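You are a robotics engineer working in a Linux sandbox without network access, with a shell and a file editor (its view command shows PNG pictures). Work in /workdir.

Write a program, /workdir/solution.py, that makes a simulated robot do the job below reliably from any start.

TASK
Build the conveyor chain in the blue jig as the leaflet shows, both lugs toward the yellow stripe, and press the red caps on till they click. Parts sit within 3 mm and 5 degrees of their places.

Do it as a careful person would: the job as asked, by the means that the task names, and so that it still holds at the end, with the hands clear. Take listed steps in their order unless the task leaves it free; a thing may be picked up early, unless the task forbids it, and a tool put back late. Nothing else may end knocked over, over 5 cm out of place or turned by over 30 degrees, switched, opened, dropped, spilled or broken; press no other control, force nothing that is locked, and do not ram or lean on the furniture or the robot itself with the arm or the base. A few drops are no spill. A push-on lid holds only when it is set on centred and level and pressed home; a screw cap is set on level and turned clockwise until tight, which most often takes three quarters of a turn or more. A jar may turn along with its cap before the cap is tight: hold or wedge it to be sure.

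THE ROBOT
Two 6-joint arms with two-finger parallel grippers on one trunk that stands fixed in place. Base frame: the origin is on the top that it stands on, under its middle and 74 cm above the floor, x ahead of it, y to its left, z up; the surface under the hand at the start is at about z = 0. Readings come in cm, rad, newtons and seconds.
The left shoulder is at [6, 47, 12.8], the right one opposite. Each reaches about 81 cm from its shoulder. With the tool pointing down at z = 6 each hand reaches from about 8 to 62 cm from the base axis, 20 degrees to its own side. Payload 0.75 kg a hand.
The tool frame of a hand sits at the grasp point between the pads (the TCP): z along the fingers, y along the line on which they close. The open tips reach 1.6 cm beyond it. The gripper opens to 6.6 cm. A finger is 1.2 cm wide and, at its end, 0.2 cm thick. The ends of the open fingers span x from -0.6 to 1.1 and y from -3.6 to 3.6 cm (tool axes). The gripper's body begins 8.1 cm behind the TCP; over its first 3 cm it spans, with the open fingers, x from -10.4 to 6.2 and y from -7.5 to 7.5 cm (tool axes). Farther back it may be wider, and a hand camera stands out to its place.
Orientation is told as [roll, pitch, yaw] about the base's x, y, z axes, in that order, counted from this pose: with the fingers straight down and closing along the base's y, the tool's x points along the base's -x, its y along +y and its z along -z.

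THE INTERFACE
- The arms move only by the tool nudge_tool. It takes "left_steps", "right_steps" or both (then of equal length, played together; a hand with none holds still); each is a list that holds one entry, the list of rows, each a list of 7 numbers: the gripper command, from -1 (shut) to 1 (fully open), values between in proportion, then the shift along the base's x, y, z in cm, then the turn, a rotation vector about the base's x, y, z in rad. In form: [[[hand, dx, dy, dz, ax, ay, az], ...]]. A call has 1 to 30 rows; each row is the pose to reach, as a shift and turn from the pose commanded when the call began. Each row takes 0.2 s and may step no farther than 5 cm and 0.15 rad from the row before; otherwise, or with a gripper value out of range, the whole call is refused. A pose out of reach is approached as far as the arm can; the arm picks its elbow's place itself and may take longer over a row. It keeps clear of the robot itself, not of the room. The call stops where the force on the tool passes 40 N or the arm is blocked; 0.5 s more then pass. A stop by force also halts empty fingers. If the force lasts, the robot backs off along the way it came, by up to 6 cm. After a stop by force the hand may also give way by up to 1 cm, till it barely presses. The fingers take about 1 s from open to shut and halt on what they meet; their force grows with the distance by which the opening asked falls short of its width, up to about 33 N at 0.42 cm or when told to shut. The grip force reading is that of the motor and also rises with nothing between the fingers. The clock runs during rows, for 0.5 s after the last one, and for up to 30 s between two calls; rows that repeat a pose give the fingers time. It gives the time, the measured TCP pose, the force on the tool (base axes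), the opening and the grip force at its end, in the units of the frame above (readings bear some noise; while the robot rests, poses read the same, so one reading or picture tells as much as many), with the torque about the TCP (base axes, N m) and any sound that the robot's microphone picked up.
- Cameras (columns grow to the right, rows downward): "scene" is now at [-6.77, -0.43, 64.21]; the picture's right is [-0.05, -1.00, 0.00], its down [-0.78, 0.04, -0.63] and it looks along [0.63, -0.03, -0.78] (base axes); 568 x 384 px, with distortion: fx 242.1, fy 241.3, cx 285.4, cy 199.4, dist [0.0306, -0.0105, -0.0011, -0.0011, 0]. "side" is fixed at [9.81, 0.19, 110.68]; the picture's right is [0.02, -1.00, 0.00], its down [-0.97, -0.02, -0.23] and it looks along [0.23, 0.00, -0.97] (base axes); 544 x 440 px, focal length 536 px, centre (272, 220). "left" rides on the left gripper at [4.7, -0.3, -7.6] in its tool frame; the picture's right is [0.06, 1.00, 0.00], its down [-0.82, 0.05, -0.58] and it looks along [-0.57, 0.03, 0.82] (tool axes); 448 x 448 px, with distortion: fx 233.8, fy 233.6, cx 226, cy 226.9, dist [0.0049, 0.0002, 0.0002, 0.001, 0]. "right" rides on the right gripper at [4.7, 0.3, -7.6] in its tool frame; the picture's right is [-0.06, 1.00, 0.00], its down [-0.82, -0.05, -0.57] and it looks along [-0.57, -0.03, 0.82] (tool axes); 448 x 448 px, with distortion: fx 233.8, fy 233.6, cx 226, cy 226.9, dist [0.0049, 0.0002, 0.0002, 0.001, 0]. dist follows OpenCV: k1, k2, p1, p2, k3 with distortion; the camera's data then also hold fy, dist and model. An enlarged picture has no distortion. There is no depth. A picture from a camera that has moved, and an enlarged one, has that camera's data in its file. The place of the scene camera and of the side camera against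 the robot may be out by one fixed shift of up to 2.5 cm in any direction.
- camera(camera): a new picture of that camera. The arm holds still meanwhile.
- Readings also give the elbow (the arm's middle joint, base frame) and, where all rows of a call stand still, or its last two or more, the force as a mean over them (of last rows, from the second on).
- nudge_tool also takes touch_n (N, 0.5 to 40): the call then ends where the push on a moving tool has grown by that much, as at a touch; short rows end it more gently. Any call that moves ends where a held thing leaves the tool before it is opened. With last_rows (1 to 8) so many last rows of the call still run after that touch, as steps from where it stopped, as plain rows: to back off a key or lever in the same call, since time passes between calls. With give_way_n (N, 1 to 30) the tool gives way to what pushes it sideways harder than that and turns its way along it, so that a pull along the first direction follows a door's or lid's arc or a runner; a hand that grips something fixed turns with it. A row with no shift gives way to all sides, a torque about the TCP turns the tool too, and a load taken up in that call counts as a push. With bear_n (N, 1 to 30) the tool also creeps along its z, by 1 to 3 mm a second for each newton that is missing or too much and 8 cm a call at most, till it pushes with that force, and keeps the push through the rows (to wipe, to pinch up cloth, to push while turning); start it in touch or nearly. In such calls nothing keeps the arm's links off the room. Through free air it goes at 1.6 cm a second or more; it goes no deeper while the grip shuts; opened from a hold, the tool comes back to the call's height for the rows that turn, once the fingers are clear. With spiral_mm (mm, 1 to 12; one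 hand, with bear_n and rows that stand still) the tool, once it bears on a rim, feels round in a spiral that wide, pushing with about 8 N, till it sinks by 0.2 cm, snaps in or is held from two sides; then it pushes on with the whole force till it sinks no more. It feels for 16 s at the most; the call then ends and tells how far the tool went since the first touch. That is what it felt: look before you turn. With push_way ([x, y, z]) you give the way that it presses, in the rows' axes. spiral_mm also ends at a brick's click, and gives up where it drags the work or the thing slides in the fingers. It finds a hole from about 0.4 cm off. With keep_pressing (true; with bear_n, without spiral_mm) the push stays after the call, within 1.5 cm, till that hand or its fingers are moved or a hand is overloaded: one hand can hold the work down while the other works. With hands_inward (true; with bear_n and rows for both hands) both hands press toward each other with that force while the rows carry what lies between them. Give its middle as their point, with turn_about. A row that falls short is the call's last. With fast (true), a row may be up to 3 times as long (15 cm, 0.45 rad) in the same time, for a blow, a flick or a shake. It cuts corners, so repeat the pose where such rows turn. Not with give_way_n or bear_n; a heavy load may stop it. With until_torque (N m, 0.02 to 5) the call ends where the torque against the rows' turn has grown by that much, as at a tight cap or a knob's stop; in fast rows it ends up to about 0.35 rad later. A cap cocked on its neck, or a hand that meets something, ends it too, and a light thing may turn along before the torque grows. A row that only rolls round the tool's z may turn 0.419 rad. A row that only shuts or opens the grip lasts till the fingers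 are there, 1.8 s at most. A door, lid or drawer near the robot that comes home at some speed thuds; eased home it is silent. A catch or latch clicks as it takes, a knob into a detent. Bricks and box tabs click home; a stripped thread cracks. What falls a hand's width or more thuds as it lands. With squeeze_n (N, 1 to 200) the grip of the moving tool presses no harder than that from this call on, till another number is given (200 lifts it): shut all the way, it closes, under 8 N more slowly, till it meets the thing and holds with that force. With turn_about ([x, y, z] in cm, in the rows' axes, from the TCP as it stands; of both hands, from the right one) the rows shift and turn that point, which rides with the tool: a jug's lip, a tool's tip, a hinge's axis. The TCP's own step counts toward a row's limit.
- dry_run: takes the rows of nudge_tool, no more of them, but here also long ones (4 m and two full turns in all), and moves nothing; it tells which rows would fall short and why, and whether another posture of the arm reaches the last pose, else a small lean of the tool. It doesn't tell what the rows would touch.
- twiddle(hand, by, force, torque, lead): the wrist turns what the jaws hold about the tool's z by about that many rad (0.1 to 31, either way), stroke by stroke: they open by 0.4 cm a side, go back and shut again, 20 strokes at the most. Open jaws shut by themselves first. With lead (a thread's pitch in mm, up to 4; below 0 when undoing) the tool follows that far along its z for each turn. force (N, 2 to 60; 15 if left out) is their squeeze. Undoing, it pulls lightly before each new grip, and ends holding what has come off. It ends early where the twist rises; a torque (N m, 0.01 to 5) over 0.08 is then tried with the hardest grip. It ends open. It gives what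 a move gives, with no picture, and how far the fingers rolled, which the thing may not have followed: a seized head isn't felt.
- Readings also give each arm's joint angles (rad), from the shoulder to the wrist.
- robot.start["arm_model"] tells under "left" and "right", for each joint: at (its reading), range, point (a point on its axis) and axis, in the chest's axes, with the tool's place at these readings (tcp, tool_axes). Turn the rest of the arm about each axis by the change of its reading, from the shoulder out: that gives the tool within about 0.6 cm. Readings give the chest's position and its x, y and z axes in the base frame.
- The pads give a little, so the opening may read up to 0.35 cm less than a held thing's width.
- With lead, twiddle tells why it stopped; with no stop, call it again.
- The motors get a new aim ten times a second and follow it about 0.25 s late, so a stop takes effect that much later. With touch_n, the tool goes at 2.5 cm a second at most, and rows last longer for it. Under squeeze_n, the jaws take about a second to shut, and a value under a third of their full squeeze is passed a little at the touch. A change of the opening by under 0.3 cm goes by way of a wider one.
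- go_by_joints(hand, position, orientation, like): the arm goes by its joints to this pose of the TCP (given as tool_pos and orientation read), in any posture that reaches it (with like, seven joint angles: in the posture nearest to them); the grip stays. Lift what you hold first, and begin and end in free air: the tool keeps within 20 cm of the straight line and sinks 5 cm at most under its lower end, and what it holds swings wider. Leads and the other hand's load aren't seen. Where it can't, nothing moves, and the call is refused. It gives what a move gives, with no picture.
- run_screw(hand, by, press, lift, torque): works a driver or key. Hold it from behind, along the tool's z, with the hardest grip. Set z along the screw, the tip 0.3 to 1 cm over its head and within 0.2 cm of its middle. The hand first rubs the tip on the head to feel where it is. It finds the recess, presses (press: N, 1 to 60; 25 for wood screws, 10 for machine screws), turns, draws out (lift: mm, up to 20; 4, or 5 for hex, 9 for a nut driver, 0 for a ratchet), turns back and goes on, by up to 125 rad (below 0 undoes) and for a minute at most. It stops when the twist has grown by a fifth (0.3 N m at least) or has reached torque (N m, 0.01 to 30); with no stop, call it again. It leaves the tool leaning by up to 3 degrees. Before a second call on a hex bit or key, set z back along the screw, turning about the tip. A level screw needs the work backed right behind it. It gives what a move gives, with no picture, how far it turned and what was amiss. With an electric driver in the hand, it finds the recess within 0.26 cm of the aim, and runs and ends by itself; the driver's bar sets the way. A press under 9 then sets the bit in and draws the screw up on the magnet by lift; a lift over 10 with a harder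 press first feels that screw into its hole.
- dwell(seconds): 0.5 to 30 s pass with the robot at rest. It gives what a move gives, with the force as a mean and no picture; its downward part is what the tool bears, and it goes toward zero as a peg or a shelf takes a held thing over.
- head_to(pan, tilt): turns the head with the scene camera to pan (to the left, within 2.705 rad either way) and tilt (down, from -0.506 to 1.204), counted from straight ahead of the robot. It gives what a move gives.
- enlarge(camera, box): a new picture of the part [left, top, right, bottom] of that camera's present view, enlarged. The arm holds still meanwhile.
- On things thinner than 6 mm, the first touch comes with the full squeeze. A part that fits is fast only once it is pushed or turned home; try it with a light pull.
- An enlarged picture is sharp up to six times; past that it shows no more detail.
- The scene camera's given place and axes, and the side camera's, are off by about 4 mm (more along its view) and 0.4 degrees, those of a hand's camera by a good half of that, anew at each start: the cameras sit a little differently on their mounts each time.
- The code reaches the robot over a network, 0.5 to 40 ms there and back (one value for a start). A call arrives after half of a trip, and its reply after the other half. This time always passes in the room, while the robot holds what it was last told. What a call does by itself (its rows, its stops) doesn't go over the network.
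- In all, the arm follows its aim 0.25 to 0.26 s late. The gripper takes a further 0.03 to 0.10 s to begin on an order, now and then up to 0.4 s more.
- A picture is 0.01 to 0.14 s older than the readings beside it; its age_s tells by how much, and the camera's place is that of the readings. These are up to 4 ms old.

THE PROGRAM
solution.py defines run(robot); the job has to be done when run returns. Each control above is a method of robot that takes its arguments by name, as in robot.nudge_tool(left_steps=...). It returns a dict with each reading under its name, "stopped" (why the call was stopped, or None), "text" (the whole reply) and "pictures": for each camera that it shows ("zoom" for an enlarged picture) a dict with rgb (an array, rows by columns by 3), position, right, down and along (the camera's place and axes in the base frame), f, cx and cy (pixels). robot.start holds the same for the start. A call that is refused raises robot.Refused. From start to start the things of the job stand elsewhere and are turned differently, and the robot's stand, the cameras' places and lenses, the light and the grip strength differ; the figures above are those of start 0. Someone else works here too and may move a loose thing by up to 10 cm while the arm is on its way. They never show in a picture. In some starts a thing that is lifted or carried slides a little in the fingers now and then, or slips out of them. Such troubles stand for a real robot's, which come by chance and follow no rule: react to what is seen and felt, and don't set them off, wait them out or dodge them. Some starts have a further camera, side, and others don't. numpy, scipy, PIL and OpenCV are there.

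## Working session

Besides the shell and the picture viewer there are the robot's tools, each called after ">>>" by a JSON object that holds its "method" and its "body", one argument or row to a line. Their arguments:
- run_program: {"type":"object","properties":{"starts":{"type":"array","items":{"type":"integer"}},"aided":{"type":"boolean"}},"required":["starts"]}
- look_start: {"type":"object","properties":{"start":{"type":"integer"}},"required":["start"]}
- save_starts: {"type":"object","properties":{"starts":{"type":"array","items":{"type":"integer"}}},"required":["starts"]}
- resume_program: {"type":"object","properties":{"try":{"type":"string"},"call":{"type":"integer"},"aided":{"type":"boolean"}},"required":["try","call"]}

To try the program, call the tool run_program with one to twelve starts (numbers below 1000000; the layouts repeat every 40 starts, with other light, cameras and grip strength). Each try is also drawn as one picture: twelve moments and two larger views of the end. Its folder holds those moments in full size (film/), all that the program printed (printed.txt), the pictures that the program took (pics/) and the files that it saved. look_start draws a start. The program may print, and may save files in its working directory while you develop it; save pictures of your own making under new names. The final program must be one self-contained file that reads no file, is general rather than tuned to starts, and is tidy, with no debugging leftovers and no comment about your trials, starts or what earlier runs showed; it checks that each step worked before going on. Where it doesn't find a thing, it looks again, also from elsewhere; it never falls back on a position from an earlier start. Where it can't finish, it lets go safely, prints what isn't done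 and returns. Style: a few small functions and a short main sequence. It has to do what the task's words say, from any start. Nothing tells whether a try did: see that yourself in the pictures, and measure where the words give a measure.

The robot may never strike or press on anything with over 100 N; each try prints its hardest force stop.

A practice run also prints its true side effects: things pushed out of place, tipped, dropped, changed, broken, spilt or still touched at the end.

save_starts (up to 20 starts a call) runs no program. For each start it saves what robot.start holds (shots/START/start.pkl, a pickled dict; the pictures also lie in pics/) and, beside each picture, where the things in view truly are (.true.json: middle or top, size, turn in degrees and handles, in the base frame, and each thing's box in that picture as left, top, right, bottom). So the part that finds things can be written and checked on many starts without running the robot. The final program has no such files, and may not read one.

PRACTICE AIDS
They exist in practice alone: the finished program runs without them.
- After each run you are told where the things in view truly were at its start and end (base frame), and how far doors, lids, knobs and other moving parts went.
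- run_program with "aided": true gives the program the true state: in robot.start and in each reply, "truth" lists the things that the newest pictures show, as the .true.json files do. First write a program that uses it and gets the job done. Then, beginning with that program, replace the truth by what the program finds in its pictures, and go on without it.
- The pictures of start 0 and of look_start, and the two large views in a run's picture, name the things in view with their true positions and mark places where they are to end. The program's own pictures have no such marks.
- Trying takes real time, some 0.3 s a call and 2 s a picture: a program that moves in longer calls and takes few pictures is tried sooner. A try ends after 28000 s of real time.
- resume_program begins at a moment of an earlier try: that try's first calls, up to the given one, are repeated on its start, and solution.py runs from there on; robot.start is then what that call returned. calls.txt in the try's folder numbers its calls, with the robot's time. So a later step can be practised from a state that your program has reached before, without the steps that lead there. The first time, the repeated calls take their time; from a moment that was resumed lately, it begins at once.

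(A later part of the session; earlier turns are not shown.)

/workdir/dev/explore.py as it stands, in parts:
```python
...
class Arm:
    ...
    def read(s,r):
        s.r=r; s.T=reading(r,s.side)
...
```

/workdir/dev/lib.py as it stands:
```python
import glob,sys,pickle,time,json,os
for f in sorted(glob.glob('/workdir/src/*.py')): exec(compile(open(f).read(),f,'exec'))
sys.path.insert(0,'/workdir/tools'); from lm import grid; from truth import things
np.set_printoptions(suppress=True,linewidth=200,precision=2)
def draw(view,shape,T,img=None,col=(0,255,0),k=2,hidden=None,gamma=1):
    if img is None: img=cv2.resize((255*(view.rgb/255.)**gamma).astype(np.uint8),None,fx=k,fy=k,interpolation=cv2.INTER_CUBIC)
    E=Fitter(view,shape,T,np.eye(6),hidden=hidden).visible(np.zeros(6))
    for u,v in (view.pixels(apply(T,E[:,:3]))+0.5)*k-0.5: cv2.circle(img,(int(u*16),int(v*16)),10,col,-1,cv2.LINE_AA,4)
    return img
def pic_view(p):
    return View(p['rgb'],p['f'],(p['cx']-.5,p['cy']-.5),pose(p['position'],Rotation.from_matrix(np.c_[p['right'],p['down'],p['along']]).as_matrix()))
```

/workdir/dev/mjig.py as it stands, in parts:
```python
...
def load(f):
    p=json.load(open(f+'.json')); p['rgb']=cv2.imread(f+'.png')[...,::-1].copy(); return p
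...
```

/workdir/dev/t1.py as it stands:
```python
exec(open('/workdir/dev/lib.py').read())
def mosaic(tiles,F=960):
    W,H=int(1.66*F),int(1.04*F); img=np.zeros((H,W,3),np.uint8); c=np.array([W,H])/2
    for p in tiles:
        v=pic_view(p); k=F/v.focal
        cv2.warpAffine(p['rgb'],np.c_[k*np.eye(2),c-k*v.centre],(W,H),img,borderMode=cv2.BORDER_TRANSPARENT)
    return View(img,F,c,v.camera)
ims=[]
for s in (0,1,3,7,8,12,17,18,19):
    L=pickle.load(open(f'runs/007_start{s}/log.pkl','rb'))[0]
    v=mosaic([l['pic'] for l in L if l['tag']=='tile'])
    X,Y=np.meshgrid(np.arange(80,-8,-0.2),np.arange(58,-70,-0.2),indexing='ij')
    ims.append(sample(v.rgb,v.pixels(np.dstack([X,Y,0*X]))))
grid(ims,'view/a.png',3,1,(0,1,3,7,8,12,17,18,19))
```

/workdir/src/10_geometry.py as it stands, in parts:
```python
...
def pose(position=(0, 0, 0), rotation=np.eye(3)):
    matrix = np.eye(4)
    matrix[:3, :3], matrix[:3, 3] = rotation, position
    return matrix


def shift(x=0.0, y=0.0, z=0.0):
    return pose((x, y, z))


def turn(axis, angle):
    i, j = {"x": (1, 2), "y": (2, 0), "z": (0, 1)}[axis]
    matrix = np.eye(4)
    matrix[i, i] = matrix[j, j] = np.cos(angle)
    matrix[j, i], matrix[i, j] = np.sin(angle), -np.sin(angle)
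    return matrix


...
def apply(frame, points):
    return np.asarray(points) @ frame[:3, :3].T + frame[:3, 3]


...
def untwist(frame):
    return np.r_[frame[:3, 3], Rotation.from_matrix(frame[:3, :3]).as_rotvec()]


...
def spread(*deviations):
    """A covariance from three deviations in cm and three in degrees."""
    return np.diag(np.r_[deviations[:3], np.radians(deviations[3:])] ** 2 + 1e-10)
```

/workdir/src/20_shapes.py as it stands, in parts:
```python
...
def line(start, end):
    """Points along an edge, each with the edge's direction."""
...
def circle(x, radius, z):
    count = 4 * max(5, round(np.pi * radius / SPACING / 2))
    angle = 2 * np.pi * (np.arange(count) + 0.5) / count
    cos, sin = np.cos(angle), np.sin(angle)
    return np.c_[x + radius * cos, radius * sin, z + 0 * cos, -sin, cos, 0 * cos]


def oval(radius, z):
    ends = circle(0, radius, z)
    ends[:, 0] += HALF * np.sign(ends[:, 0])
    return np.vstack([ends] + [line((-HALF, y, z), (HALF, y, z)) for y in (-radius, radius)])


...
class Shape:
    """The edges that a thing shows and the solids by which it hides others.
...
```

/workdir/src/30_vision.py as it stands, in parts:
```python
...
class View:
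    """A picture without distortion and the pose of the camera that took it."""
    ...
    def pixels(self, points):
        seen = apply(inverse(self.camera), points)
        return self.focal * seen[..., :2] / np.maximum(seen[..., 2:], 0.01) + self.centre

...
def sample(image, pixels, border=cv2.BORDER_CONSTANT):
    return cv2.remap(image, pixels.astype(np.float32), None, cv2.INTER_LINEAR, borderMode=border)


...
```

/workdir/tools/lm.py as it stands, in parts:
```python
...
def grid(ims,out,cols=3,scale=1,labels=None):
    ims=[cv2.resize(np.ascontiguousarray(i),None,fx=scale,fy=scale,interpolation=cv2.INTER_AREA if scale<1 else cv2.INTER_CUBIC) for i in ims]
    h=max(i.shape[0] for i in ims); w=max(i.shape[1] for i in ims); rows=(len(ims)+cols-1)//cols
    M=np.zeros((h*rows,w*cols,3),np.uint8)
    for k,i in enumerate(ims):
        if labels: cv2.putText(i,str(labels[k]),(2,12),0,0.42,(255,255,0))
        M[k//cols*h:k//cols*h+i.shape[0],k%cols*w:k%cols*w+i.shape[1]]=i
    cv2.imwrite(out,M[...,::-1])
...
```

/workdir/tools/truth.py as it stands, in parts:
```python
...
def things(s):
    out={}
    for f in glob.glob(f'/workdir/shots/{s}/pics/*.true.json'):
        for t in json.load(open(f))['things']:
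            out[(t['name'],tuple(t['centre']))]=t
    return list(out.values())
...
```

View /workdir/start0/pics/000_scene.png

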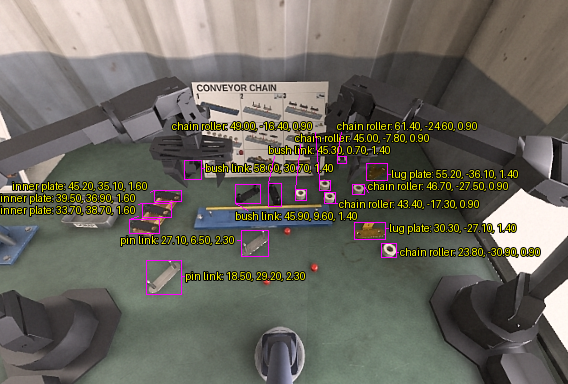

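```bash
cd /workdir && python dev/t1.py && cat tools/lm.py tools/truth.py tools/mont.py && cat shots/0/pics/*scene*.true.json | head -60; ls shots/0 shots/0/pics runs/007_start0
```

```text
import sys,pickle,numpy as np,cv2
def grid(ims,out,cols=3,scale=1,labels=None):
    ims=[cv2.resize(np.ascontiguousarray(i),None,fx=scale,fy=scale,interpolation=cv2.INTER_AREA if scale<1 else cv2.INTER_CUBIC) for i in ims]
    h=max(i.shape[0] for i in ims); w=max(i.shape[1] for i in ims); rows=(len(ims)+cols-1)//cols
    M=np.zeros((h*rows,w*cols,3),np.uint8)
    for k,i in enumerate(ims):
        if labels: cv2.putText(i,str(labels[k]),(2,12),0,0.42,(255,255,0))
        M[k//cols*h:k//cols*h+i.shape[0],k%cols*w:k%cols*w+i.shape[1]]=i
    cv2.imwrite(out,M[...,::-1])
if __name__=='__main__':
    L=pickle.load(open(sys.argv[1],'rb'))[0]; idx=eval(sys.argv[2])
    grid([L[i]['pic']['rgb'] for i in idx],'view/a.png',int(sys.argv[3]),float(sys.argv[4]),[f"{i} {L[i]['tag']}" for i in idx])
import json,glob,pickle
def things(s):
    out={}
    for f in glob.glob(f'/workdir/shots/{s}/pics/*.true.json'):
        for t in json.load(open(f))['things']:
            out[(t['name'],tuple(t['centre']))]=t
    return list(out.values())
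if __name__=='__main__':
  for s in range(20):
    T=things(s)
    d=pickle.load(open(f'shots/{s}/start.pkl','rb'))
    p=d['pictures']
    print(s,len(T),sorted(set((t['name'],tuple(t['size']),tuple(t['foot_top_z'])) for t in T)))
    print('   ',d['chest position'],d['chest axes'][0],d['head pan, tilt'],p['scene']['position'],p['scene']['f'],p['scene']['rgb'].shape,p['left']['f'],p['left']['rgb'].shape,p['left']['dist'],p.get('side',{}).get('position'),p.get('side',{}).get('f'))
import sys
from PIL import Image, ImageDraw
def mont(files, out, cols=2, scale=1.0):
    ims=[Image.open(f).convert('RGB') for f in files]
    w=max(i.width for i in ims); h=max(i.height for i in ims)
    w=int(w*scale);h=int(h*scale)
    rows=(len(ims)+cols-1)//cols
    M=Image.new('RGB',(w*cols,h*rows))
    for k,(i,f) in enumerate(zip(ims,files)):
        i=i.resize((int(i.width*scale),int(i.height*scale)),Image.LANCZOS)
        ImageDraw.Draw(i).text((2,2),'/'.join(f.split('/')[-3:])[-34:],fill=(255,255,0))
        M.paste(i,((k%cols)*w,(k//cols)*h))
    M.save(out)
if __name__=='__main__':
    mont(sys.argv[4:],sys.argv[1],int(sys.argv[2]),float(sys.argv[3]))
{"time_s": 0.0, "things": [{"name": "pin link", "centre": [27.1, 6.5, 2.3], "size": [9.1, 2.8, 4.5], "yaw": 130.0, "tilt": 0, "foot_top_z": [0.0, 4.5], "box": [241, 230, 268, 256]}, {"name": "lug plate", "centre": [30.3, -27.1, 1.4], "size": [9.1, 3.8, 2.7], "yaw": -86.0, "tilt": 0, "foot_top_z": [0.0, 2.7], "box": [354, 222, 385, 239]}, {"name": "pin link", "centre": [18.5, 29.2, 2.3], "size": [9.1, 2.8, 4.5], "yaw": 144.0, "tilt": 0, "foot_top_z": [0.0, 4.5], "box": [146, 260, 181, 294]}, {"name": "lug plate", "centre": [55.2, -36.1, 1.4], "size": [9.1, 3.8, 2.7], "yaw": -59.0, "tilt": 0, "foot_top_z": [0.0, 2.7], "box": [366, 163,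 387, 180]}, {"name": "bush link", "centre": [58.0, 30.7, 1.4], "size": [9.1, 2.8, 2.7], "yaw": 152.0, "tilt": 0, "foot_top_z": [0.0, 2.7], "box": [184, 160, 201, 179]}, {"name": "inner plate", "centre": [33.7, 38.7, 1.6], "size": [9.1, 2.8, 0.4], "yaw": -106.0, "tilt": 0, "foot_top_z": [1.4, 1.8], "box": [129, 219, 159, 233]}, {"name": "bush link", "centre": [45.9, 9.6, 1.4], "size": [9.1, 2.8, 2.7], "yaw": -53.0, "tilt": 0, "foot_top_z": [0.0, 2.7], "box": [235, 184, 260, 203]}, {"name": "inner plate", "centre": [39.5, 36.9, 1.6], "size": [9.1, 2.8, 0.4], "yaw": -109.0, "tilt": 0, "foot_top_z": [1.4, 1.8], "box": [142, 203, 171, 217]}, {"name": "bush link", "centre": [45.3, 0.7, 1.4], "size": [9.1, 2.8, 2.7], "yaw": 16.0, "tilt": 0, "foot_top_z": [0.0, 2.7], "box": [268, 183, 281, 206]}, {"name": "inner plate", "centre": [45.2, 35.1, 1.6], "size": [9.1, 2.8, 0.4], "yaw": -106.0, "tilt": 0, "foot_top_z": [1.4, 1.8], "box": [154, 190, 181, 201]}, {"name": "chain roller", "centre": [43.4, -17.3, 0.9], "size": [3.4, 3.4, 1.9], "yaw": 3.0, "tilt": 0, "foot_top_z": [0.0, 1.9], "box": [324, 192, 335, 203]}, {"name": "chain roller", "centre": [23.8, -30.9, 0.9], "size": [3.4, 3.4, 1.9], "yaw": -7.0, "tilt": 0, "foot_top_z": [0.0, 1.9], "box": [381, 243, 396, 257]}, {"name": "chain roller", "centre": [46.7, -27.5, 0.9], "size": [3.4, 3.4, 1.9], "yaw": 107.0, "tilt": 0, "foot_top_z": [0.0, 1.9], "box": [352, 184, 364, 194]}, {"name": "chain roller", "centre": [45.0, -7.8, 0.9], "size": [3.4, 3.4, 1.9], "yaw": 4.0, "tilt": 0, "foot_top_z": [0.0, 1.9], "box": [295, 189, 306, 200]}, {"name": "chain roller", "centre": [61.4, -24.6, 0.9], "size": [3.4, 3.4, 1.9], "yaw": 150.0, "tilt": 0, "foot_top_z": [0.0, 1.9], "box": [337, 156, 346, 163]}, {"name": "chain roller", "centre": [49.0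, -16.4, 0.9], "size": [3.4, 3.4, 1.9], "yaw": 80.0, "tilt": 0, "foot_top_z": [0.0, 1.9], "box": [319, 180, 330, 190]}]}runs/007_start0:
calls.txt
film
film.png
log.pkl
out.txt
pics
printed.txt
solution.py

shots/0:
pics
start.pkl

shots/0/pics:
000_left.json
000_left.png
000_left.true.json
000_right.json
000_right.png
000_right.true.json
000_scene.json
000_scene.png
000_scene.true.json
000_side.json
000_side.png
000_side.true.json
```

View /workdir/view/a.png

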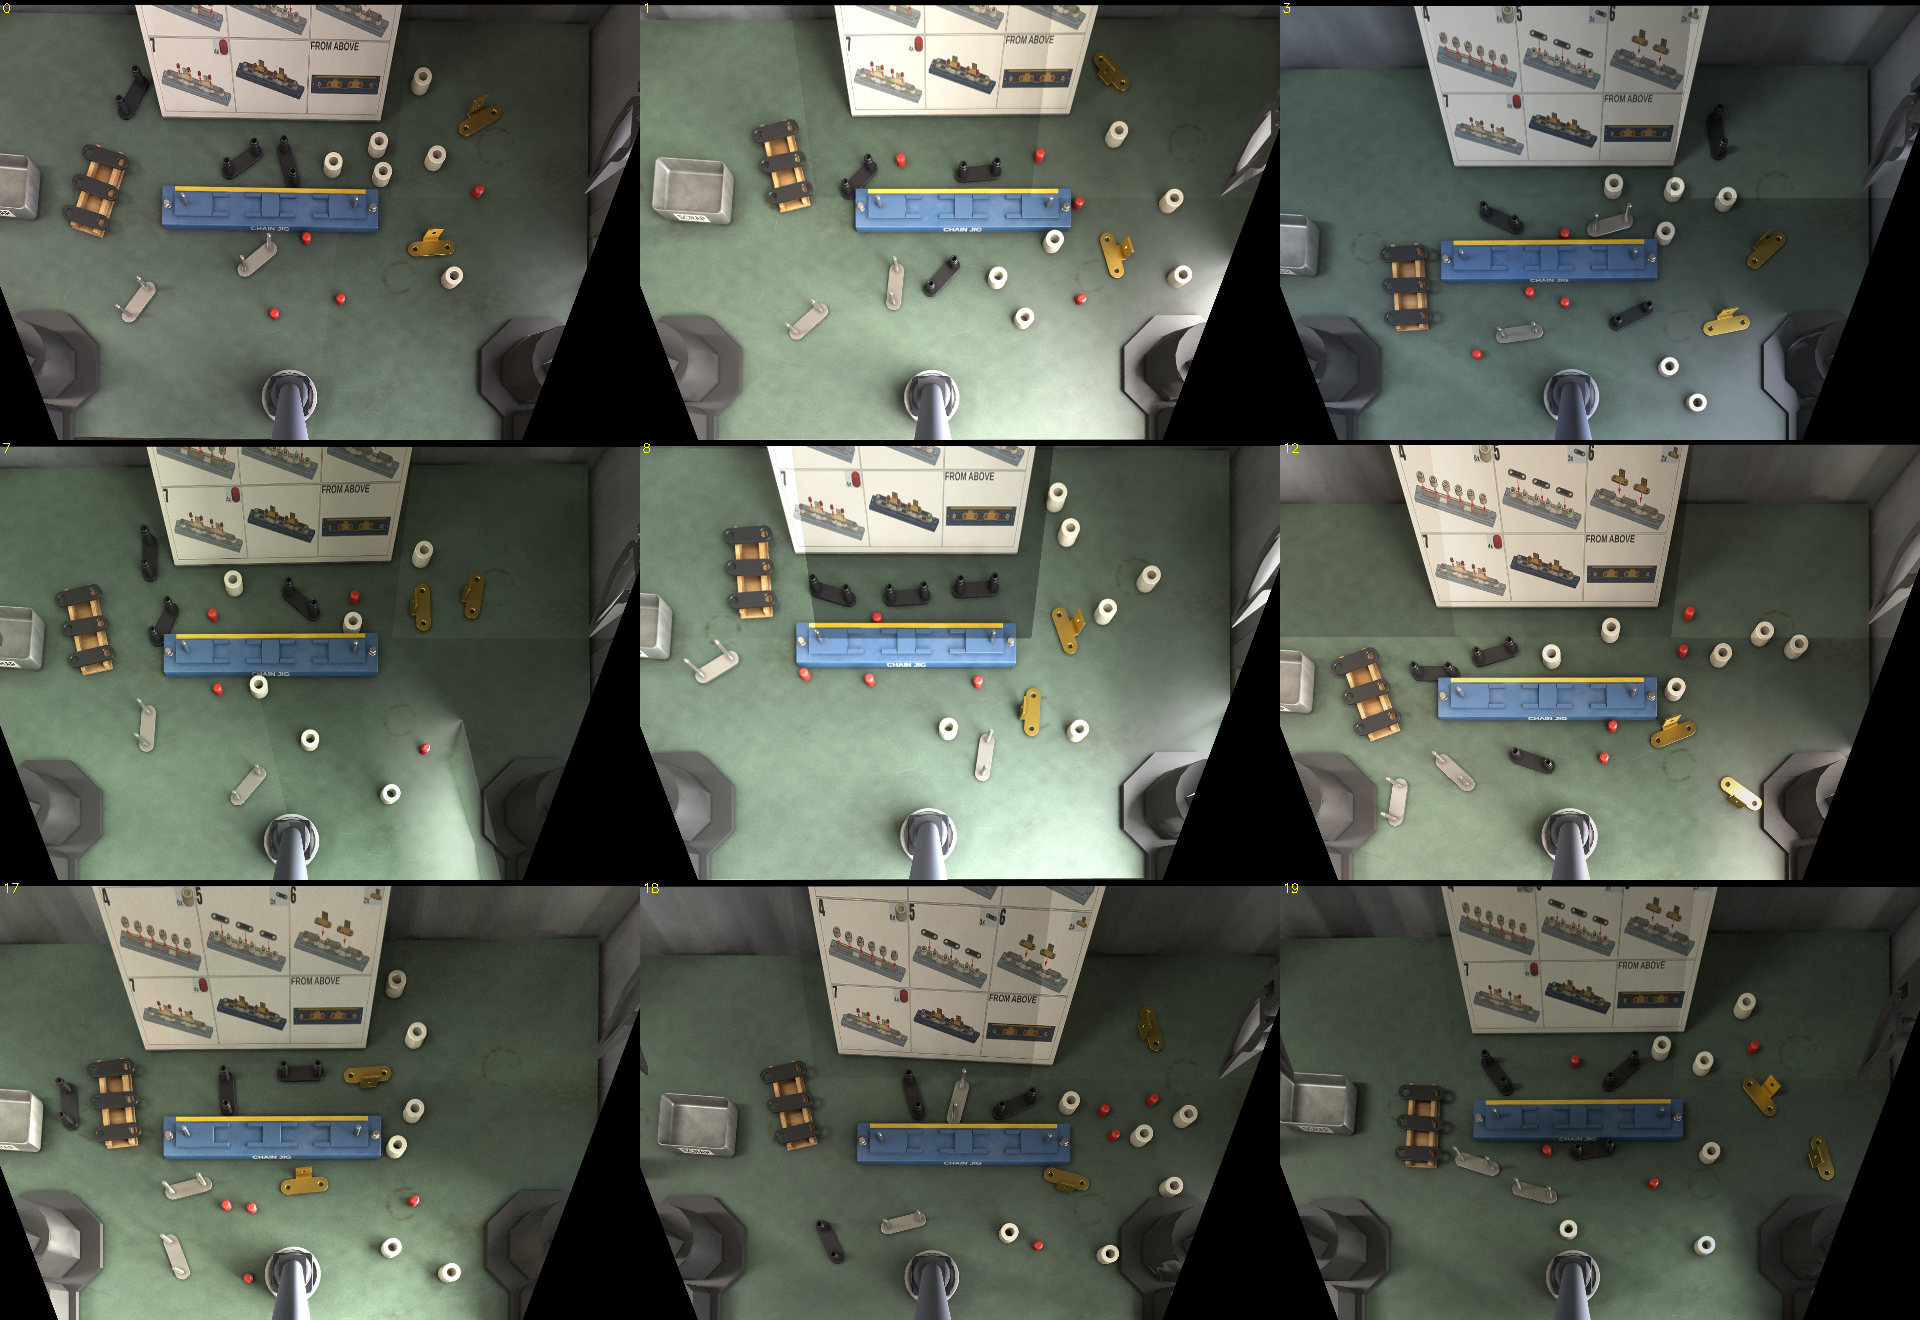

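```bash
cd /workdir && ls runs/007_start0/film runs/003_start0/film | head -40; python -c "
from PIL import Image
import glob
for f in sorted(glob.glob('runs/007_start0/film/*'))[:14]: print(f,Image.open(f).size)
"
```

```text
runs/003_start0/film:
00_0s.png
01_6s.png
02_12s.png
03_22s.png
04_28s.png
05_33s.png
06_41s.png
07_48s.png
08_53s.png
09_65s.png
10_70s.png
11_75s.png

runs/007_start0/film:
00_0s.png
01_6s.png
02_6s.png
03_13s.png
04_18s.png
05_24s.png
06_24s.png
07_31s.png
08_37s.png
09_43s.png
10_49s.png
11_49s.png
runs/007_start0/film/00_0s.png (640, 400)
runs/007_start0/film/01_6s.png (640, 400)
runs/007_start0/film/02_6s.png (640, 400)
runs/007_start0/film/03_13s.png (640, 400)
runs/007_start0/film/04_18s.png (640, 400)
runs/007_start0/film/05_24s.png (640, 400)
runs/007_start0/film/06_24s.png (640, 400)
runs/007_start0/film/07_31s.png (640, 400)
runs/007_start0/film/08_37s.png (640, 400)
runs/007_start0/film/09_43s.png (640, 400)
runs/007_start0/film/10_49s.png (640, 400)
runs/007_start0/film/11_49s.png (640, 400)
```

View /workdir/runs/007_start0/film.png

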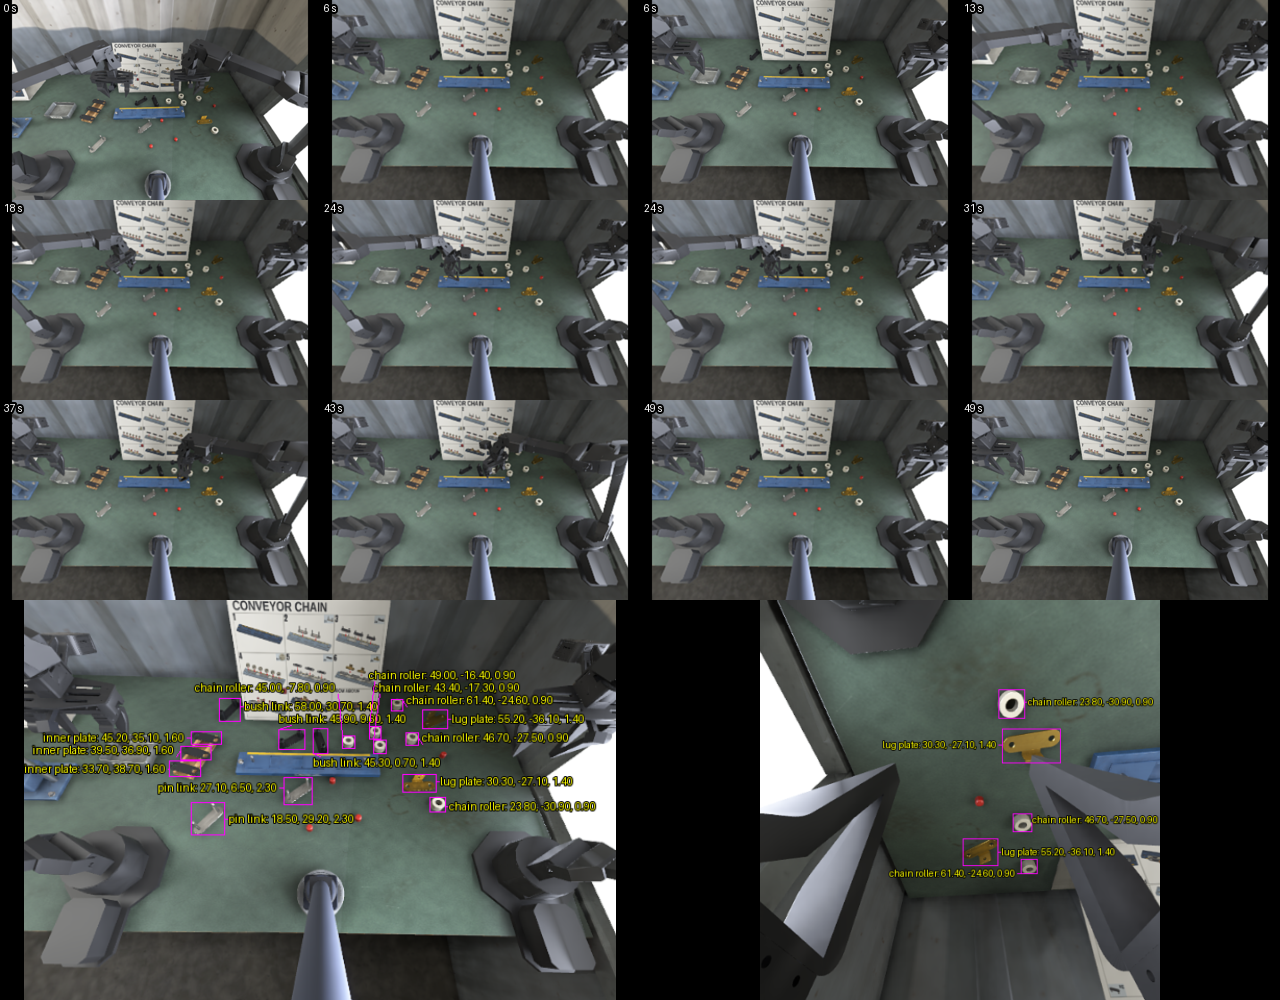

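```bash
cd /workdir && cat > dev/t2.py <<'EOF'
exec(open('/workdir/dev/lib.py').read())
def mosaic(whole,tiles,F=960):
    W,H=int(1.7*F),int(1.1*F); c=np.array([W,H])/2
    K=np.array([[whole['f'],0,whole['cx']-.5],[0,whole['fy'],whole['cy']-.5],[0,0,1]])
    m=cv2.initUndistortRectifyMap(K,np.array(whole['dist']),None,np.array([[F,0,c[0]],[0,F,c[1]],[0,0,1]]),(W,H),cv2.CV_32FC2)[0]
    base=sample(whole['rgb'],m); img=base.copy()
    for p in tiles:
        v=pic_view(p); k=F/v.focal; A=np.c_[k*np.eye(2),c-k*v.centre]
        under=cv2.warpAffine(base,A,p['rgb'].shape[1::-1],flags=cv2.WARP_INVERSE_MAP|cv2.INTER_LINEAR)
        g=under.mean((0,1))/p['rgb'].mean((0,1))
        cv2.warpAffine(np.clip(p['rgb']*g,0,255).astype(np.uint8),A,(W,H),img,borderMode=cv2.BORDER_TRANSPARENT)
    return View(img,F,c,v.camera)
if __name__=='__main__':
  for s in (0,1,3,7,8,12,17,18,19):
    L=pickle.load(open(f'runs/007_start{s}/log.pkl','rb'))[0]
    v=mosaic(L[0]['pic'],[l['pic'] for l in L if l['tag']=='tile'])
    X,Y=np.meshgrid(np.arange(10,60,0.25),np.arange(-40,40,0.25),indexing='ij')
    c=sample(v.rgb,v.pixels(np.dstack([X,Y,0*X+1.25]))).astype(float)
    m=(c[...,2]>1.25*c[...,0]+5)&(c[...,2]>1.12*c[...,1])
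    n,lab,st,cen=cv2.connectedComponentsWithStats(m.astype(np.uint8)); k=1+st[1:,4].argmax()
    g=shift(X[lab==k].mean(),Y[lab==k].mean())@turn('z',-np.pi/2)
    t=time.time()
    f=fit(v,JIG,g,spread(1,1,1.5,.3,.3,2)); f=fit(v,JIG,f.pose,spread(.2,.2,.3,.1,.1,.3))
    print(s,[l['pic']['rgb'].shape for l in L[1:2]],L[1]['pic']['f'],g[:2,3],f.pose[:3,3],np.degrees(untwist(f.pose@turn('z',np.pi/2))[3:]),round(f.support,2),round(time.time()-t,2))
    if s in(1,): cv2.imwrite('view/a.png',draw(v,JIG,f.pose,k=2)[500:1100,800:2200,::-1])
    v.camera[2,3]-=f.pose[2,3]
    S={'pin link':PIN_SHAPE,'bush link':BUSH_SHAPE,'inner plate':INNER_SHAPE,'lug plate':LUG_SHAPE,'chain roller':ROLLER_SHAPE}
    o=[]
    for t in sorted(things(s),key=lambda t:t['name']):
        g=shift(*t['centre'][:2],t['foot_top_z'][0])@turn('z',np.radians(t['yaw']))
        if t['name']=='lug plate': g=g@shift(y=-.5)
        f=fit(v,S[t['name']],g,spread(1.2,1.2,.1,0,0,3),pivot=pose(g[:3,3]))
        o.append(f"{t['name'][:3]} {f.offset[0]:.1f},{f.offset[1]:.1f} {f.support:.2f}")
    print('   ',' | '.join(o))
EOF
python dev/t2.py
```

```text
0 [(383, 568, 3)] 970.1 [36.85  4.02] [36.16  3.81  2.16] [ 0.15 -0.35 -0.83] 0.82 0.4
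    bus -0.1,-0.5 0.84 | bus -0.4,-0.3 0.82 | bus -0.6,-0.3 0.76 | cha -0.9,-0.1 0.81 | cha -0.9,0.2 0.76 | cha -1.1,-0.0 0.83 | cha -0.7,-0.3 0.78 | cha -1.2,-0.3 0.84 | cha -0.9,-0.2 0.81 | inn 0.1,-0.2 0.81 | inn 0.0,-0.3 0.77 | inn -0.0,-0.4 0.78 | lug -0.8,0.0 0.75 | lug -1.2,-0.1 0.76 | pin -0.3,-0.1 0.75 | pin 0.1,0.0 0.71
1 [(383, 568, 3)] 968.6 [36.71 -6.35] [36.06 -6.22  2.04] [ 0.11 -0.51  0.15] 0.8 0.36
    bus -0.6,-0.2 0.74 | bus -0.4,-0.1 0.73 | bus -0.7,-0.2 0.82 | cha -0.5,-0.0 0.71 | cha -0.4,-0.2 0.61 | cha -0.5,-0.1 0.69 | cha -0.7,-0.0 0.80 | cha -0.5,-0.1 0.63 | cha -0.5,-0.0 0.78 | inn -0.7,-0.4 0.77 | inn -0.7,-0.3 0.71 | inn -0.7,-0.3 0.71 | lug -0.4,-0.1 0.82 | lug -0.7,-0.0 0.74 | pin -0.4,-0.2 0.65 | pin -0.5,-0.3 0.81
3 [(383, 568, 3)] 967.8 [26.73  4.13] [26.24  4.03  2.23] [-0.03 -0.56  0.4 ] 0.82 0.36
    bus -0.4,0.0 0.79 | bus -0.2,0.1 0.70 | bus -0.3,0.4 0.74 | cha -0.4,0.2 0.75 | cha -0.1,0.3 0.80 | cha -0.3,0.3 0.76 | cha -0.0,-0.0 0.68 | cha -0.1,0.0 0.70 | cha -0.2,0.1 0.72 | inn -0.4,-0.1 0.79 | inn -0.5,-0.2 0.73 | inn -0.5,-0.1 0.74 | lug -0.0,0.0 0.80 | lug -0.0,0.2 0.83 | pin -0.2,0.1 0.77 | pin -0.3,-0.1 0.74
7 [(383, 568, 3)] 974.2 [35.78  3.95] [35.42  3.76  1.67] [-0.13 -0.38  0.14] 0.81 0.34
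    bus -1.3,-0.3 0.77 | bus -1.6,-0.5 0.76 | bus -1.3,-0.2 0.80 | cha -1.4,-0.3 0.80 | cha -1.2,-0.3 0.75 | cha -1.2,-0.1 0.68 | cha -1.2,-0.1 0.83 | cha -1.0,-0.2 0.71 | cha -1.1,-0.2 0.70 | inn -1.3,-0.5 0.82 | inn -1.3,-0.5 0.79 | inn -1.5,-0.6 0.79 | lug -1.0,-0.2 0.79 | lug -1.0,-0.2 0.81 | pin -1.0,-0.2 0.81 | pin -1.0,-0.3 0.68
8 [(383, 568, 3)] 971.0 [37.69  4.65] [36.13  4.48  3.23] [ 0.13 -0.83  0.07] 0.75 0.35
    bus -0.5,0.5 0.81 | bus -0.5,0.5 0.82 | bus -0.5,0.6 0.81 | cha -0.7,0.7 0.79 | cha -0.4,0.5 0.59 | cha -0.6,0.8 0.76 | cha -0.6,0.9 0.79 | cha -0.5,0.8 0.72 | cha -0.4,0.6 0.62 | inn -0.5,0.5 0.79 | inn -0.4,0.5 0.70 | inn -0.5,0.5 0.75 | lug -0.4,0.5 0.83 | lug -0.4,0.7 0.84 | pin -0.4,0.5 0.82 | pin -0.4,0.4 0.62
12 [(383, 568, 3)] 969.0 [27.09  4.37] [26.24  4.27  2.89] [ 0.14 -0.53  0.19] 0.84 0.36
    bus -0.4,0.2 0.73 | bus -0.3,0.3 0.84 | bus -0.3,0.2 0.79 | cha -0.5,0.3 0.74 | cha -0.3,0.6 0.83 | cha -0.3,0.4 0.76 | cha -0.3,0.6 0.79 | cha -0.4,0.6 0.82 | cha -0.4,0.4 0.79 | inn -0.3,0.2 0.84 | inn -0.4,0.2 0.83 | inn -0.4,0.2 0.82 | lug -0.2,0.3 0.82 | lug -0.1,0.4 0.78 | pin -0.3,0.2 0.77 | pin -0.3,0.1 0.69
17 [(383, 568, 3)] 970.9 [27.35  3.47] [26.61  3.43  2.68] [-0.29 -0.84  0.04] 0.78 0.37
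    bus -0.1,-1.0 0.62 | bus -0.1,-0.6 0.70 | bus 0.1,-0.6 0.76 | cha 0.1,-0.4 0.63 | cha 0.1,-0.4 0.73 | cha 0.2,-0.6 0.81 | cha 0.2,-0.6 0.80 | cha 0.1,-0.3 0.66 | cha 0.1,-0.5 0.70 | inn -0.0,-0.8 0.67 | inn -0.0,-0.9 0.62 | inn -0.1,-0.9 0.64 | lug 0.2,-0.5 0.72 | lug 0.1,-0.5 0.78 | pin 0.2,-0.7 0.75 | pin 0.1,-0.6 0.74
18 [(383, 568, 3)] 967.2 [26.13 -6.64] [26.24 -6.36  1.14] [ 0.13 -0.33 -0.07] 0.84 0.36
    bus -0.1,-0.4 0.77 | bus -0.4,-0.4 0.79 | bus -0.4,-0.3 0.80 | cha -0.2,-0.2 0.71 | cha -0.4,-0.2 0.73 | cha -0.5,-0.2 0.77 | cha -0.4,-0.2 0.80 | cha -0.3,-0.1 0.73 | cha -0.5,-0.1 0.83 | inn -0.2,-0.5 0.81 | inn -0.3,-0.5 0.80 | inn -0.3,-0.6 0.80 | lug -0.3,-0.2 0.84 | lug -0.5,-0.3 0.74 | pin -0.4,-0.3 0.78 | pin -0.2,-0.3 0.80
19 [(383, 568, 3)] 967.4 [30.81 -1.68] [31.44 -1.5   0.31] [-0.09 -0.32  0.3 ] 0.79 0.34
    bus -0.4,-0.6 0.71 | bus -0.1,-0.4 0.77 | bus -0.3,-0.4 0.73 | cha -0.1,-0.4 0.79 | cha -0.1,-0.4 0.81 | cha -0.2,-0.4 0.78 | cha -0.1,-0.4 0.64 | cha 0.0,-0.6 0.70 | cha 0.0,-0.4 0.74 | inn -0.2,-0.6 0.70 | inn -0.3,-0.7 0.68 | inn -0.4,-0.7 0.71 | lug 0.1,-0.7 0.75 | lug 0.1,-0.6 0.76 | pin -0.1,-0.5 0.80 | pin -0.1,-0.5 0.74
```

View /workdir/view/a.png

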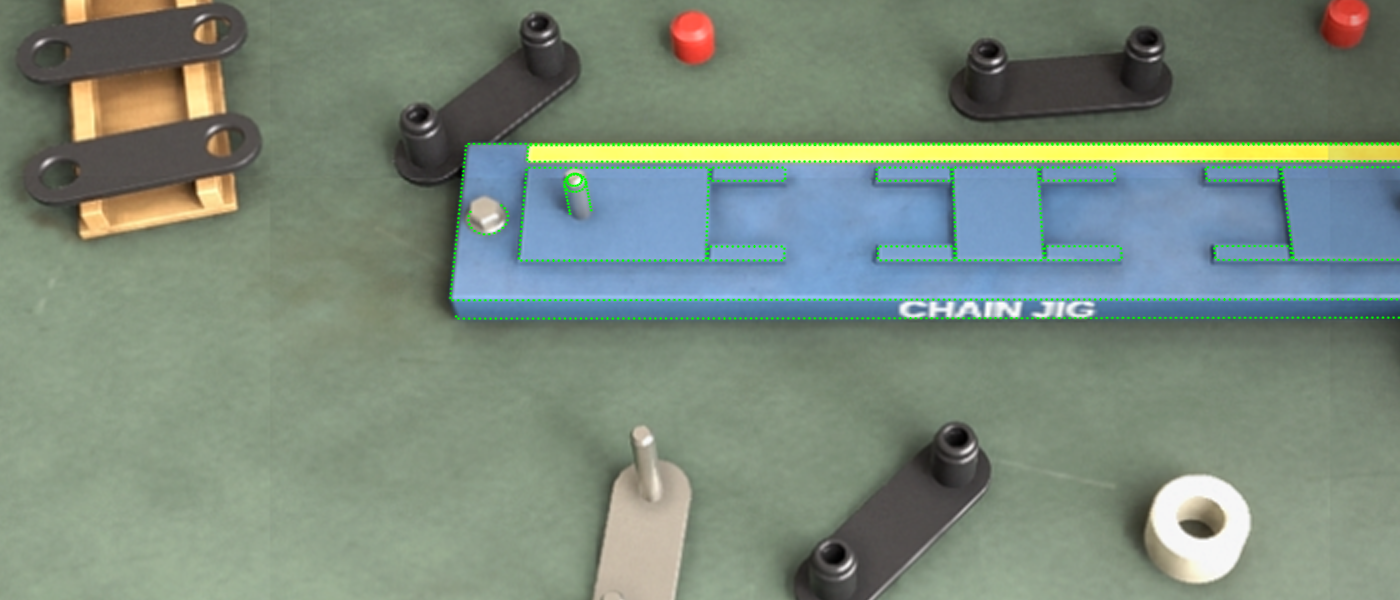

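```bash
cd /workdir && cat > dev/t3.py <<'EOF'
__name__='x'
exec(open('/workdir/dev/t2.py').read())
from scipy.ndimage import median_filter
R={}
for s in (0,1,3,7,8,12,17,18,19):
    L=pickle.load(open(f'runs/007_start{s}/log.pkl','rb'))[0]
    v=mosaic(L[0]['pic'],[l['pic'] for l in L if l['tag']=='tile'])
    v.camera[2,3]-={0:2.16,1:2.04,3:2.23,7:1.67,8:3.23,12:2.89,17:2.68,18:1.14,19:.31}[s]-.25
    S={'pin link':PIN_SHAPE,'bush link':BUSH_SHAPE,'inner plate':INNER_SHAPE,'lug plate':LUG_SHAPE,'chain roller':ROLLER_SHAPE}
    for t in things(s):
        g=shift(*t['centre'][:2],t['foot_top_z'][0])@turn('z',np.radians(t['yaw']))
        if t['name']=='lug plate': g=g@shift(y=-.5)
        f=fit(v,S[t['name']],g,spread(1.2,1.2,.1,0,0,3),pivot=pose(g[:3,3]))
        P=circle(0,1.3,1.88)[:,:3] if 'roller' in t['name'] else oval(.9,.4)[:,:3]
        c=np.median(sample(v.rgb,v.pixels(apply(f.pose,P))[None])[0],0)+8
        b=np.median(sample(v.rgb,v.pixels(apply(f.pose,circle(0,4 if 'roller' in t['name'] else 6,0)[:,:3]))[None])[0],0)+8
        R.setdefault(t['name'],[]).append([np.log(c[0]/c[1]),np.log(c[2]/c[1]),np.log(c[1]/b[1]),c[1],np.log(c[0]/c[1]/b[0]*b[1]),np.log(c[2]/c[1]/b[2]*b[1])])
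        R.setdefault('table',[]).append([np.log(b[0]/b[1]),np.log(b[2]/b[1]),0,b[1],0,0])
for k,a in R.items():
    print(k); print(np.percentile(a,[0,5,50,95,100],axis=0).T)
EOF
python dev/t3.py; python tools/mont.py view/a.png 5 0.62 shots/{2,4,5,6,9,10,11,13,14,15,16}/pics/000_scene.png
```

```text
pin link
[[  0.     0.01   0.05   0.09   0.09]
 [ -0.14  -0.13  -0.1   -0.05  -0.02]
 [  0.1    0.11   0.2    0.36   0.41]
 [ 93.    93.   173.   204.   204.  ]
 [  0.14   0.14   0.17   0.18   0.2 ]
 [  0.     0.02   0.04   0.07   0.08]]
table
[[ -0.19  -0.16  -0.11  -0.06   0.01]
 [ -0.24  -0.2   -0.16  -0.05   0.04]
 [  0.     0.     0.     0.     0.  ]
 [ 50.    57.    95.   164.7  184.  ]
 [  0.     0.     0.     0.     0.  ]
 [  0.     0.     0.     0.     0.  ]]
lug plate
[[  0.01   0.11   0.2    0.27   0.3 ]
 [ -0.94  -0.87  -0.77  -0.52  -0.08]
 [ -0.15  -0.12   0.04   0.4    0.53]
 [ 52.    54.55  82.25 177.   245.  ]
 [  0.05   0.21   0.32   0.39   0.4 ]
 [ -0.77  -0.72  -0.61  -0.45   0.06]]
bush link
[[-0.04 -0.03  0.03  0.07  0.08]
 [-0.08 -0.07 -0.04  0.06  0.08]
 [-0.86 -0.84 -0.69 -0.56 -0.5 ]
 [22.5  26.95 50.   70.   79.  ]
 [ 0.1   0.11  0.15  0.18  0.23]
 [ 0.01  0.1   0.13  0.16  0.17]]
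inner plate
[[-0.02 -0.02  0.03  0.08  0.08]
 [-0.07 -0.07 -0.04  0.07  0.08]
 [-0.52 -0.51 -0.43 -0.21 -0.14]
 [44.   48.65 68.   86.4  88.  ]
 [ 0.03  0.08  0.14  0.16  0.17]
 [ 0.01  0.1   0.12  0.14  0.15]]
chain roller
[[ -0.04  -0.01   0.03   0.09   0.1 ]
 [ -0.23  -0.18  -0.13   0.     0.03]
 [  0.31   0.39   0.9    1.01   1.04]
 [128.   137.25 208.25 260.05 263.  ]
 [  0.     0.09   0.15   0.18   0.2 ]
 [ -0.05  -0.02   0.02   0.18   0.2 ]]
```

View /workdir/view/a.png

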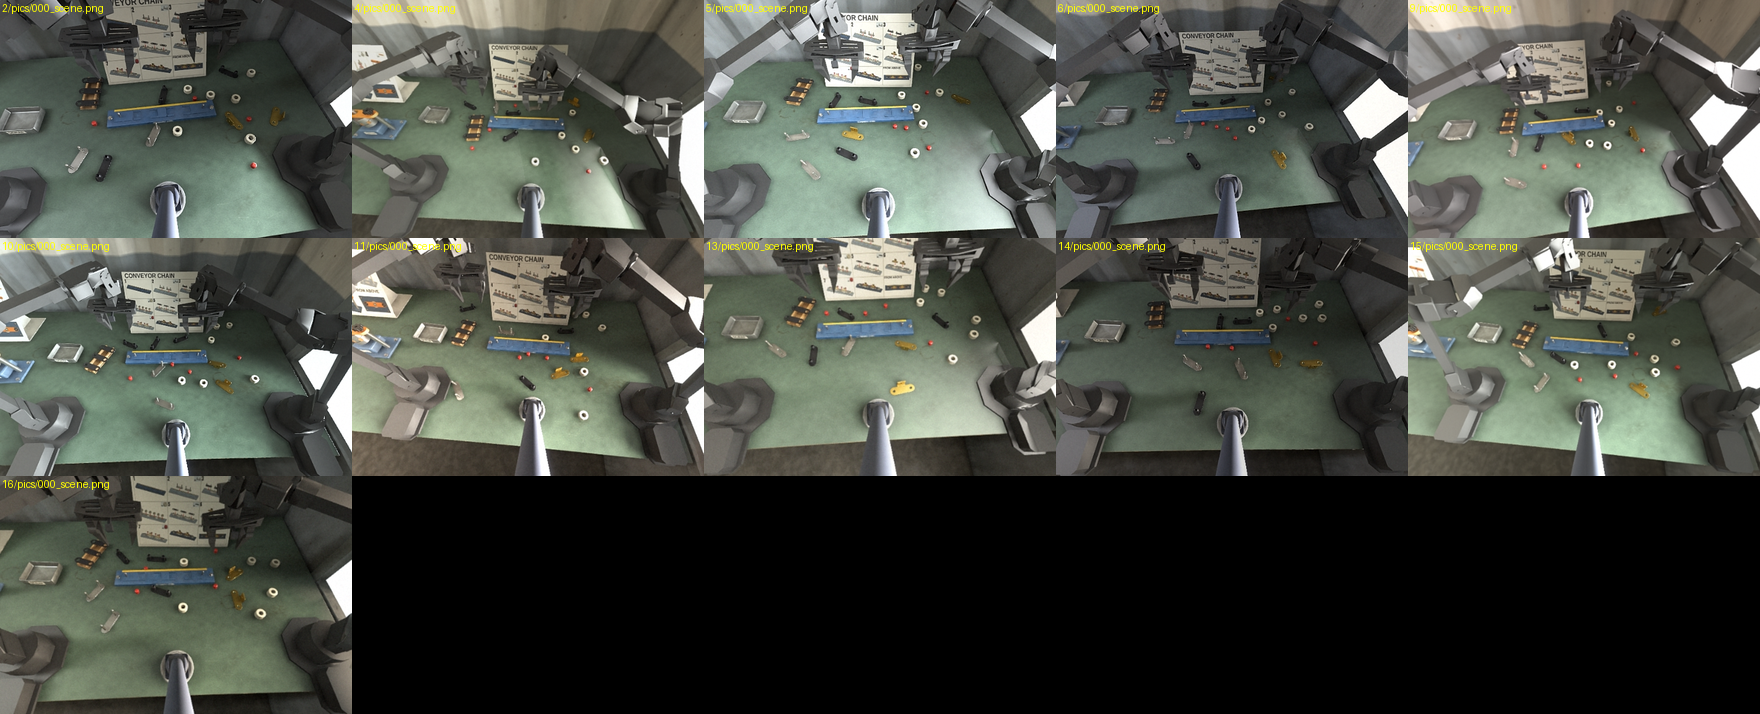

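```bash
cd /workdir && cat > dev/t3.py <<'EOF'
__name__='x'
exec(open('/workdir/dev/t2.py').read())
ims=[]
for s in (0,1,3,7,8,12,17,18,19):
    L=pickle.load(open(f'runs/007_start{s}/log.pkl','rb'))[0]
    v=mosaic(L[0]['pic'],[l['pic'] for l in L if l['tag']=='tile'])
    J={0:(36.2,3.8,2.16),1:(36,-6.2,2.04),3:(26.2,4,2.23),7:(35.4,3.8,1.67),8:(36.1,4.5,3.23),12:(26.2,4.3,2.89),17:(26.6,3.4,2.68),18:(26.2,-6.4,1.14),19:(31.4,-1.5,.31)}[s]
    v.camera[2,3]-=J[2]-.25
    S=Shape([line((-21,0,0),(21,0,0))]+[line((x,0,0),(x,0,25)) for x in (-21,21)])
    g=shift(J[0]+18.5,J[1])@turn('z',-np.pi/2)@turn('x',-.26)
    f=fit(v,S,g,spread(3,2,.1,5,0,4)); f=fit(v,S,f.pose,spread(.5,.5,.1,2,0,1))
    print(s,f.pose[:3,3]-[J[0],J[1],0],np.degrees(Rotation.from_matrix(f.pose[:3,:3]).as_euler('xyz')),round(f.support,2))
    if s in (12,1): ims.append(draw(v,S,f.pose,k=1)[:520,230:1150])
grid(ims,'view/a.png',2)
EOF
python dev/t3.py; python - <<'EOF'
import pickle
L=pickle.load(open('/workdir/runs/005_start0/log.pkl','rb'))[0]
print([(i,l['tag'],l['side']) for i,l in enumerate(L)])
EOF
```

```text
0 [17.6  -0.09  0.57] [-30.04  -0.73 -91.81] 0.96
1 [18.77  0.38  0.48] [-29.47   0.37 -89.07] 0.97
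3 [18.47 -2.75  0.55] [-29.77   0.05 -89.87] 0.99
7 [18.23 -2.38  0.41] [-30.21   0.8  -88.02] 0.97
8 [17.69  0.09  0.41] [-29.34  -0.11 -90.29] 0.98
12 [17.74  0.1   0.49] [-30.01   0.02 -89.94] 0.99
17 [17.24  3.3   0.39] [-29.39   0.3  -89.25] 0.95
18 [16.83  3.55  0.51] [-30.72  -1.88 -94.62] 0.83
19 [17.69 -0.03  0.48] [-30.62   0.32 -89.21] 0.97
[(0, 'pin', 'left'), (1, 'pin', 'left'), (2, 'pin', 'left'), (3, 'bush', 'left'), (4, 'bush', 'left'), (5, 'bush', 'left'), (6, 'inner', 'left'), (7, 'inner', 'left'), (8, 'inner', 'left'), (9, 'lug', 'right'), (10, 'lug', 'right'), (11, 'lug', 'right'), (12, 'roller', 'right'), (13, 'roller', 'right'), (14, 'roller', 'right'), (15, 'cap', 'right'), (16, 'cap', 'right'), (17, 'cap', 'right'), (18, 'jig', 'left'), (19, 'jig', 'left'), (20, 'jig', 'left'), (21, 'jig', 'left'), (22, 'jig', 'left'), (23, 'jig', 'left'), (24, 'jig', 'left'), (25, 'jig', 'left'), (26, 'jig', 'left'), (27, 'jig', 'left'), (28, 'jig', 'left'), (29, 'jig', 'left'), (30, 'finger', 'left'), (31, 'finger', 'left'), (32, 'finger', 'left'), (33, 'finger', 'left'), (34, 'finger', 'left')]
```

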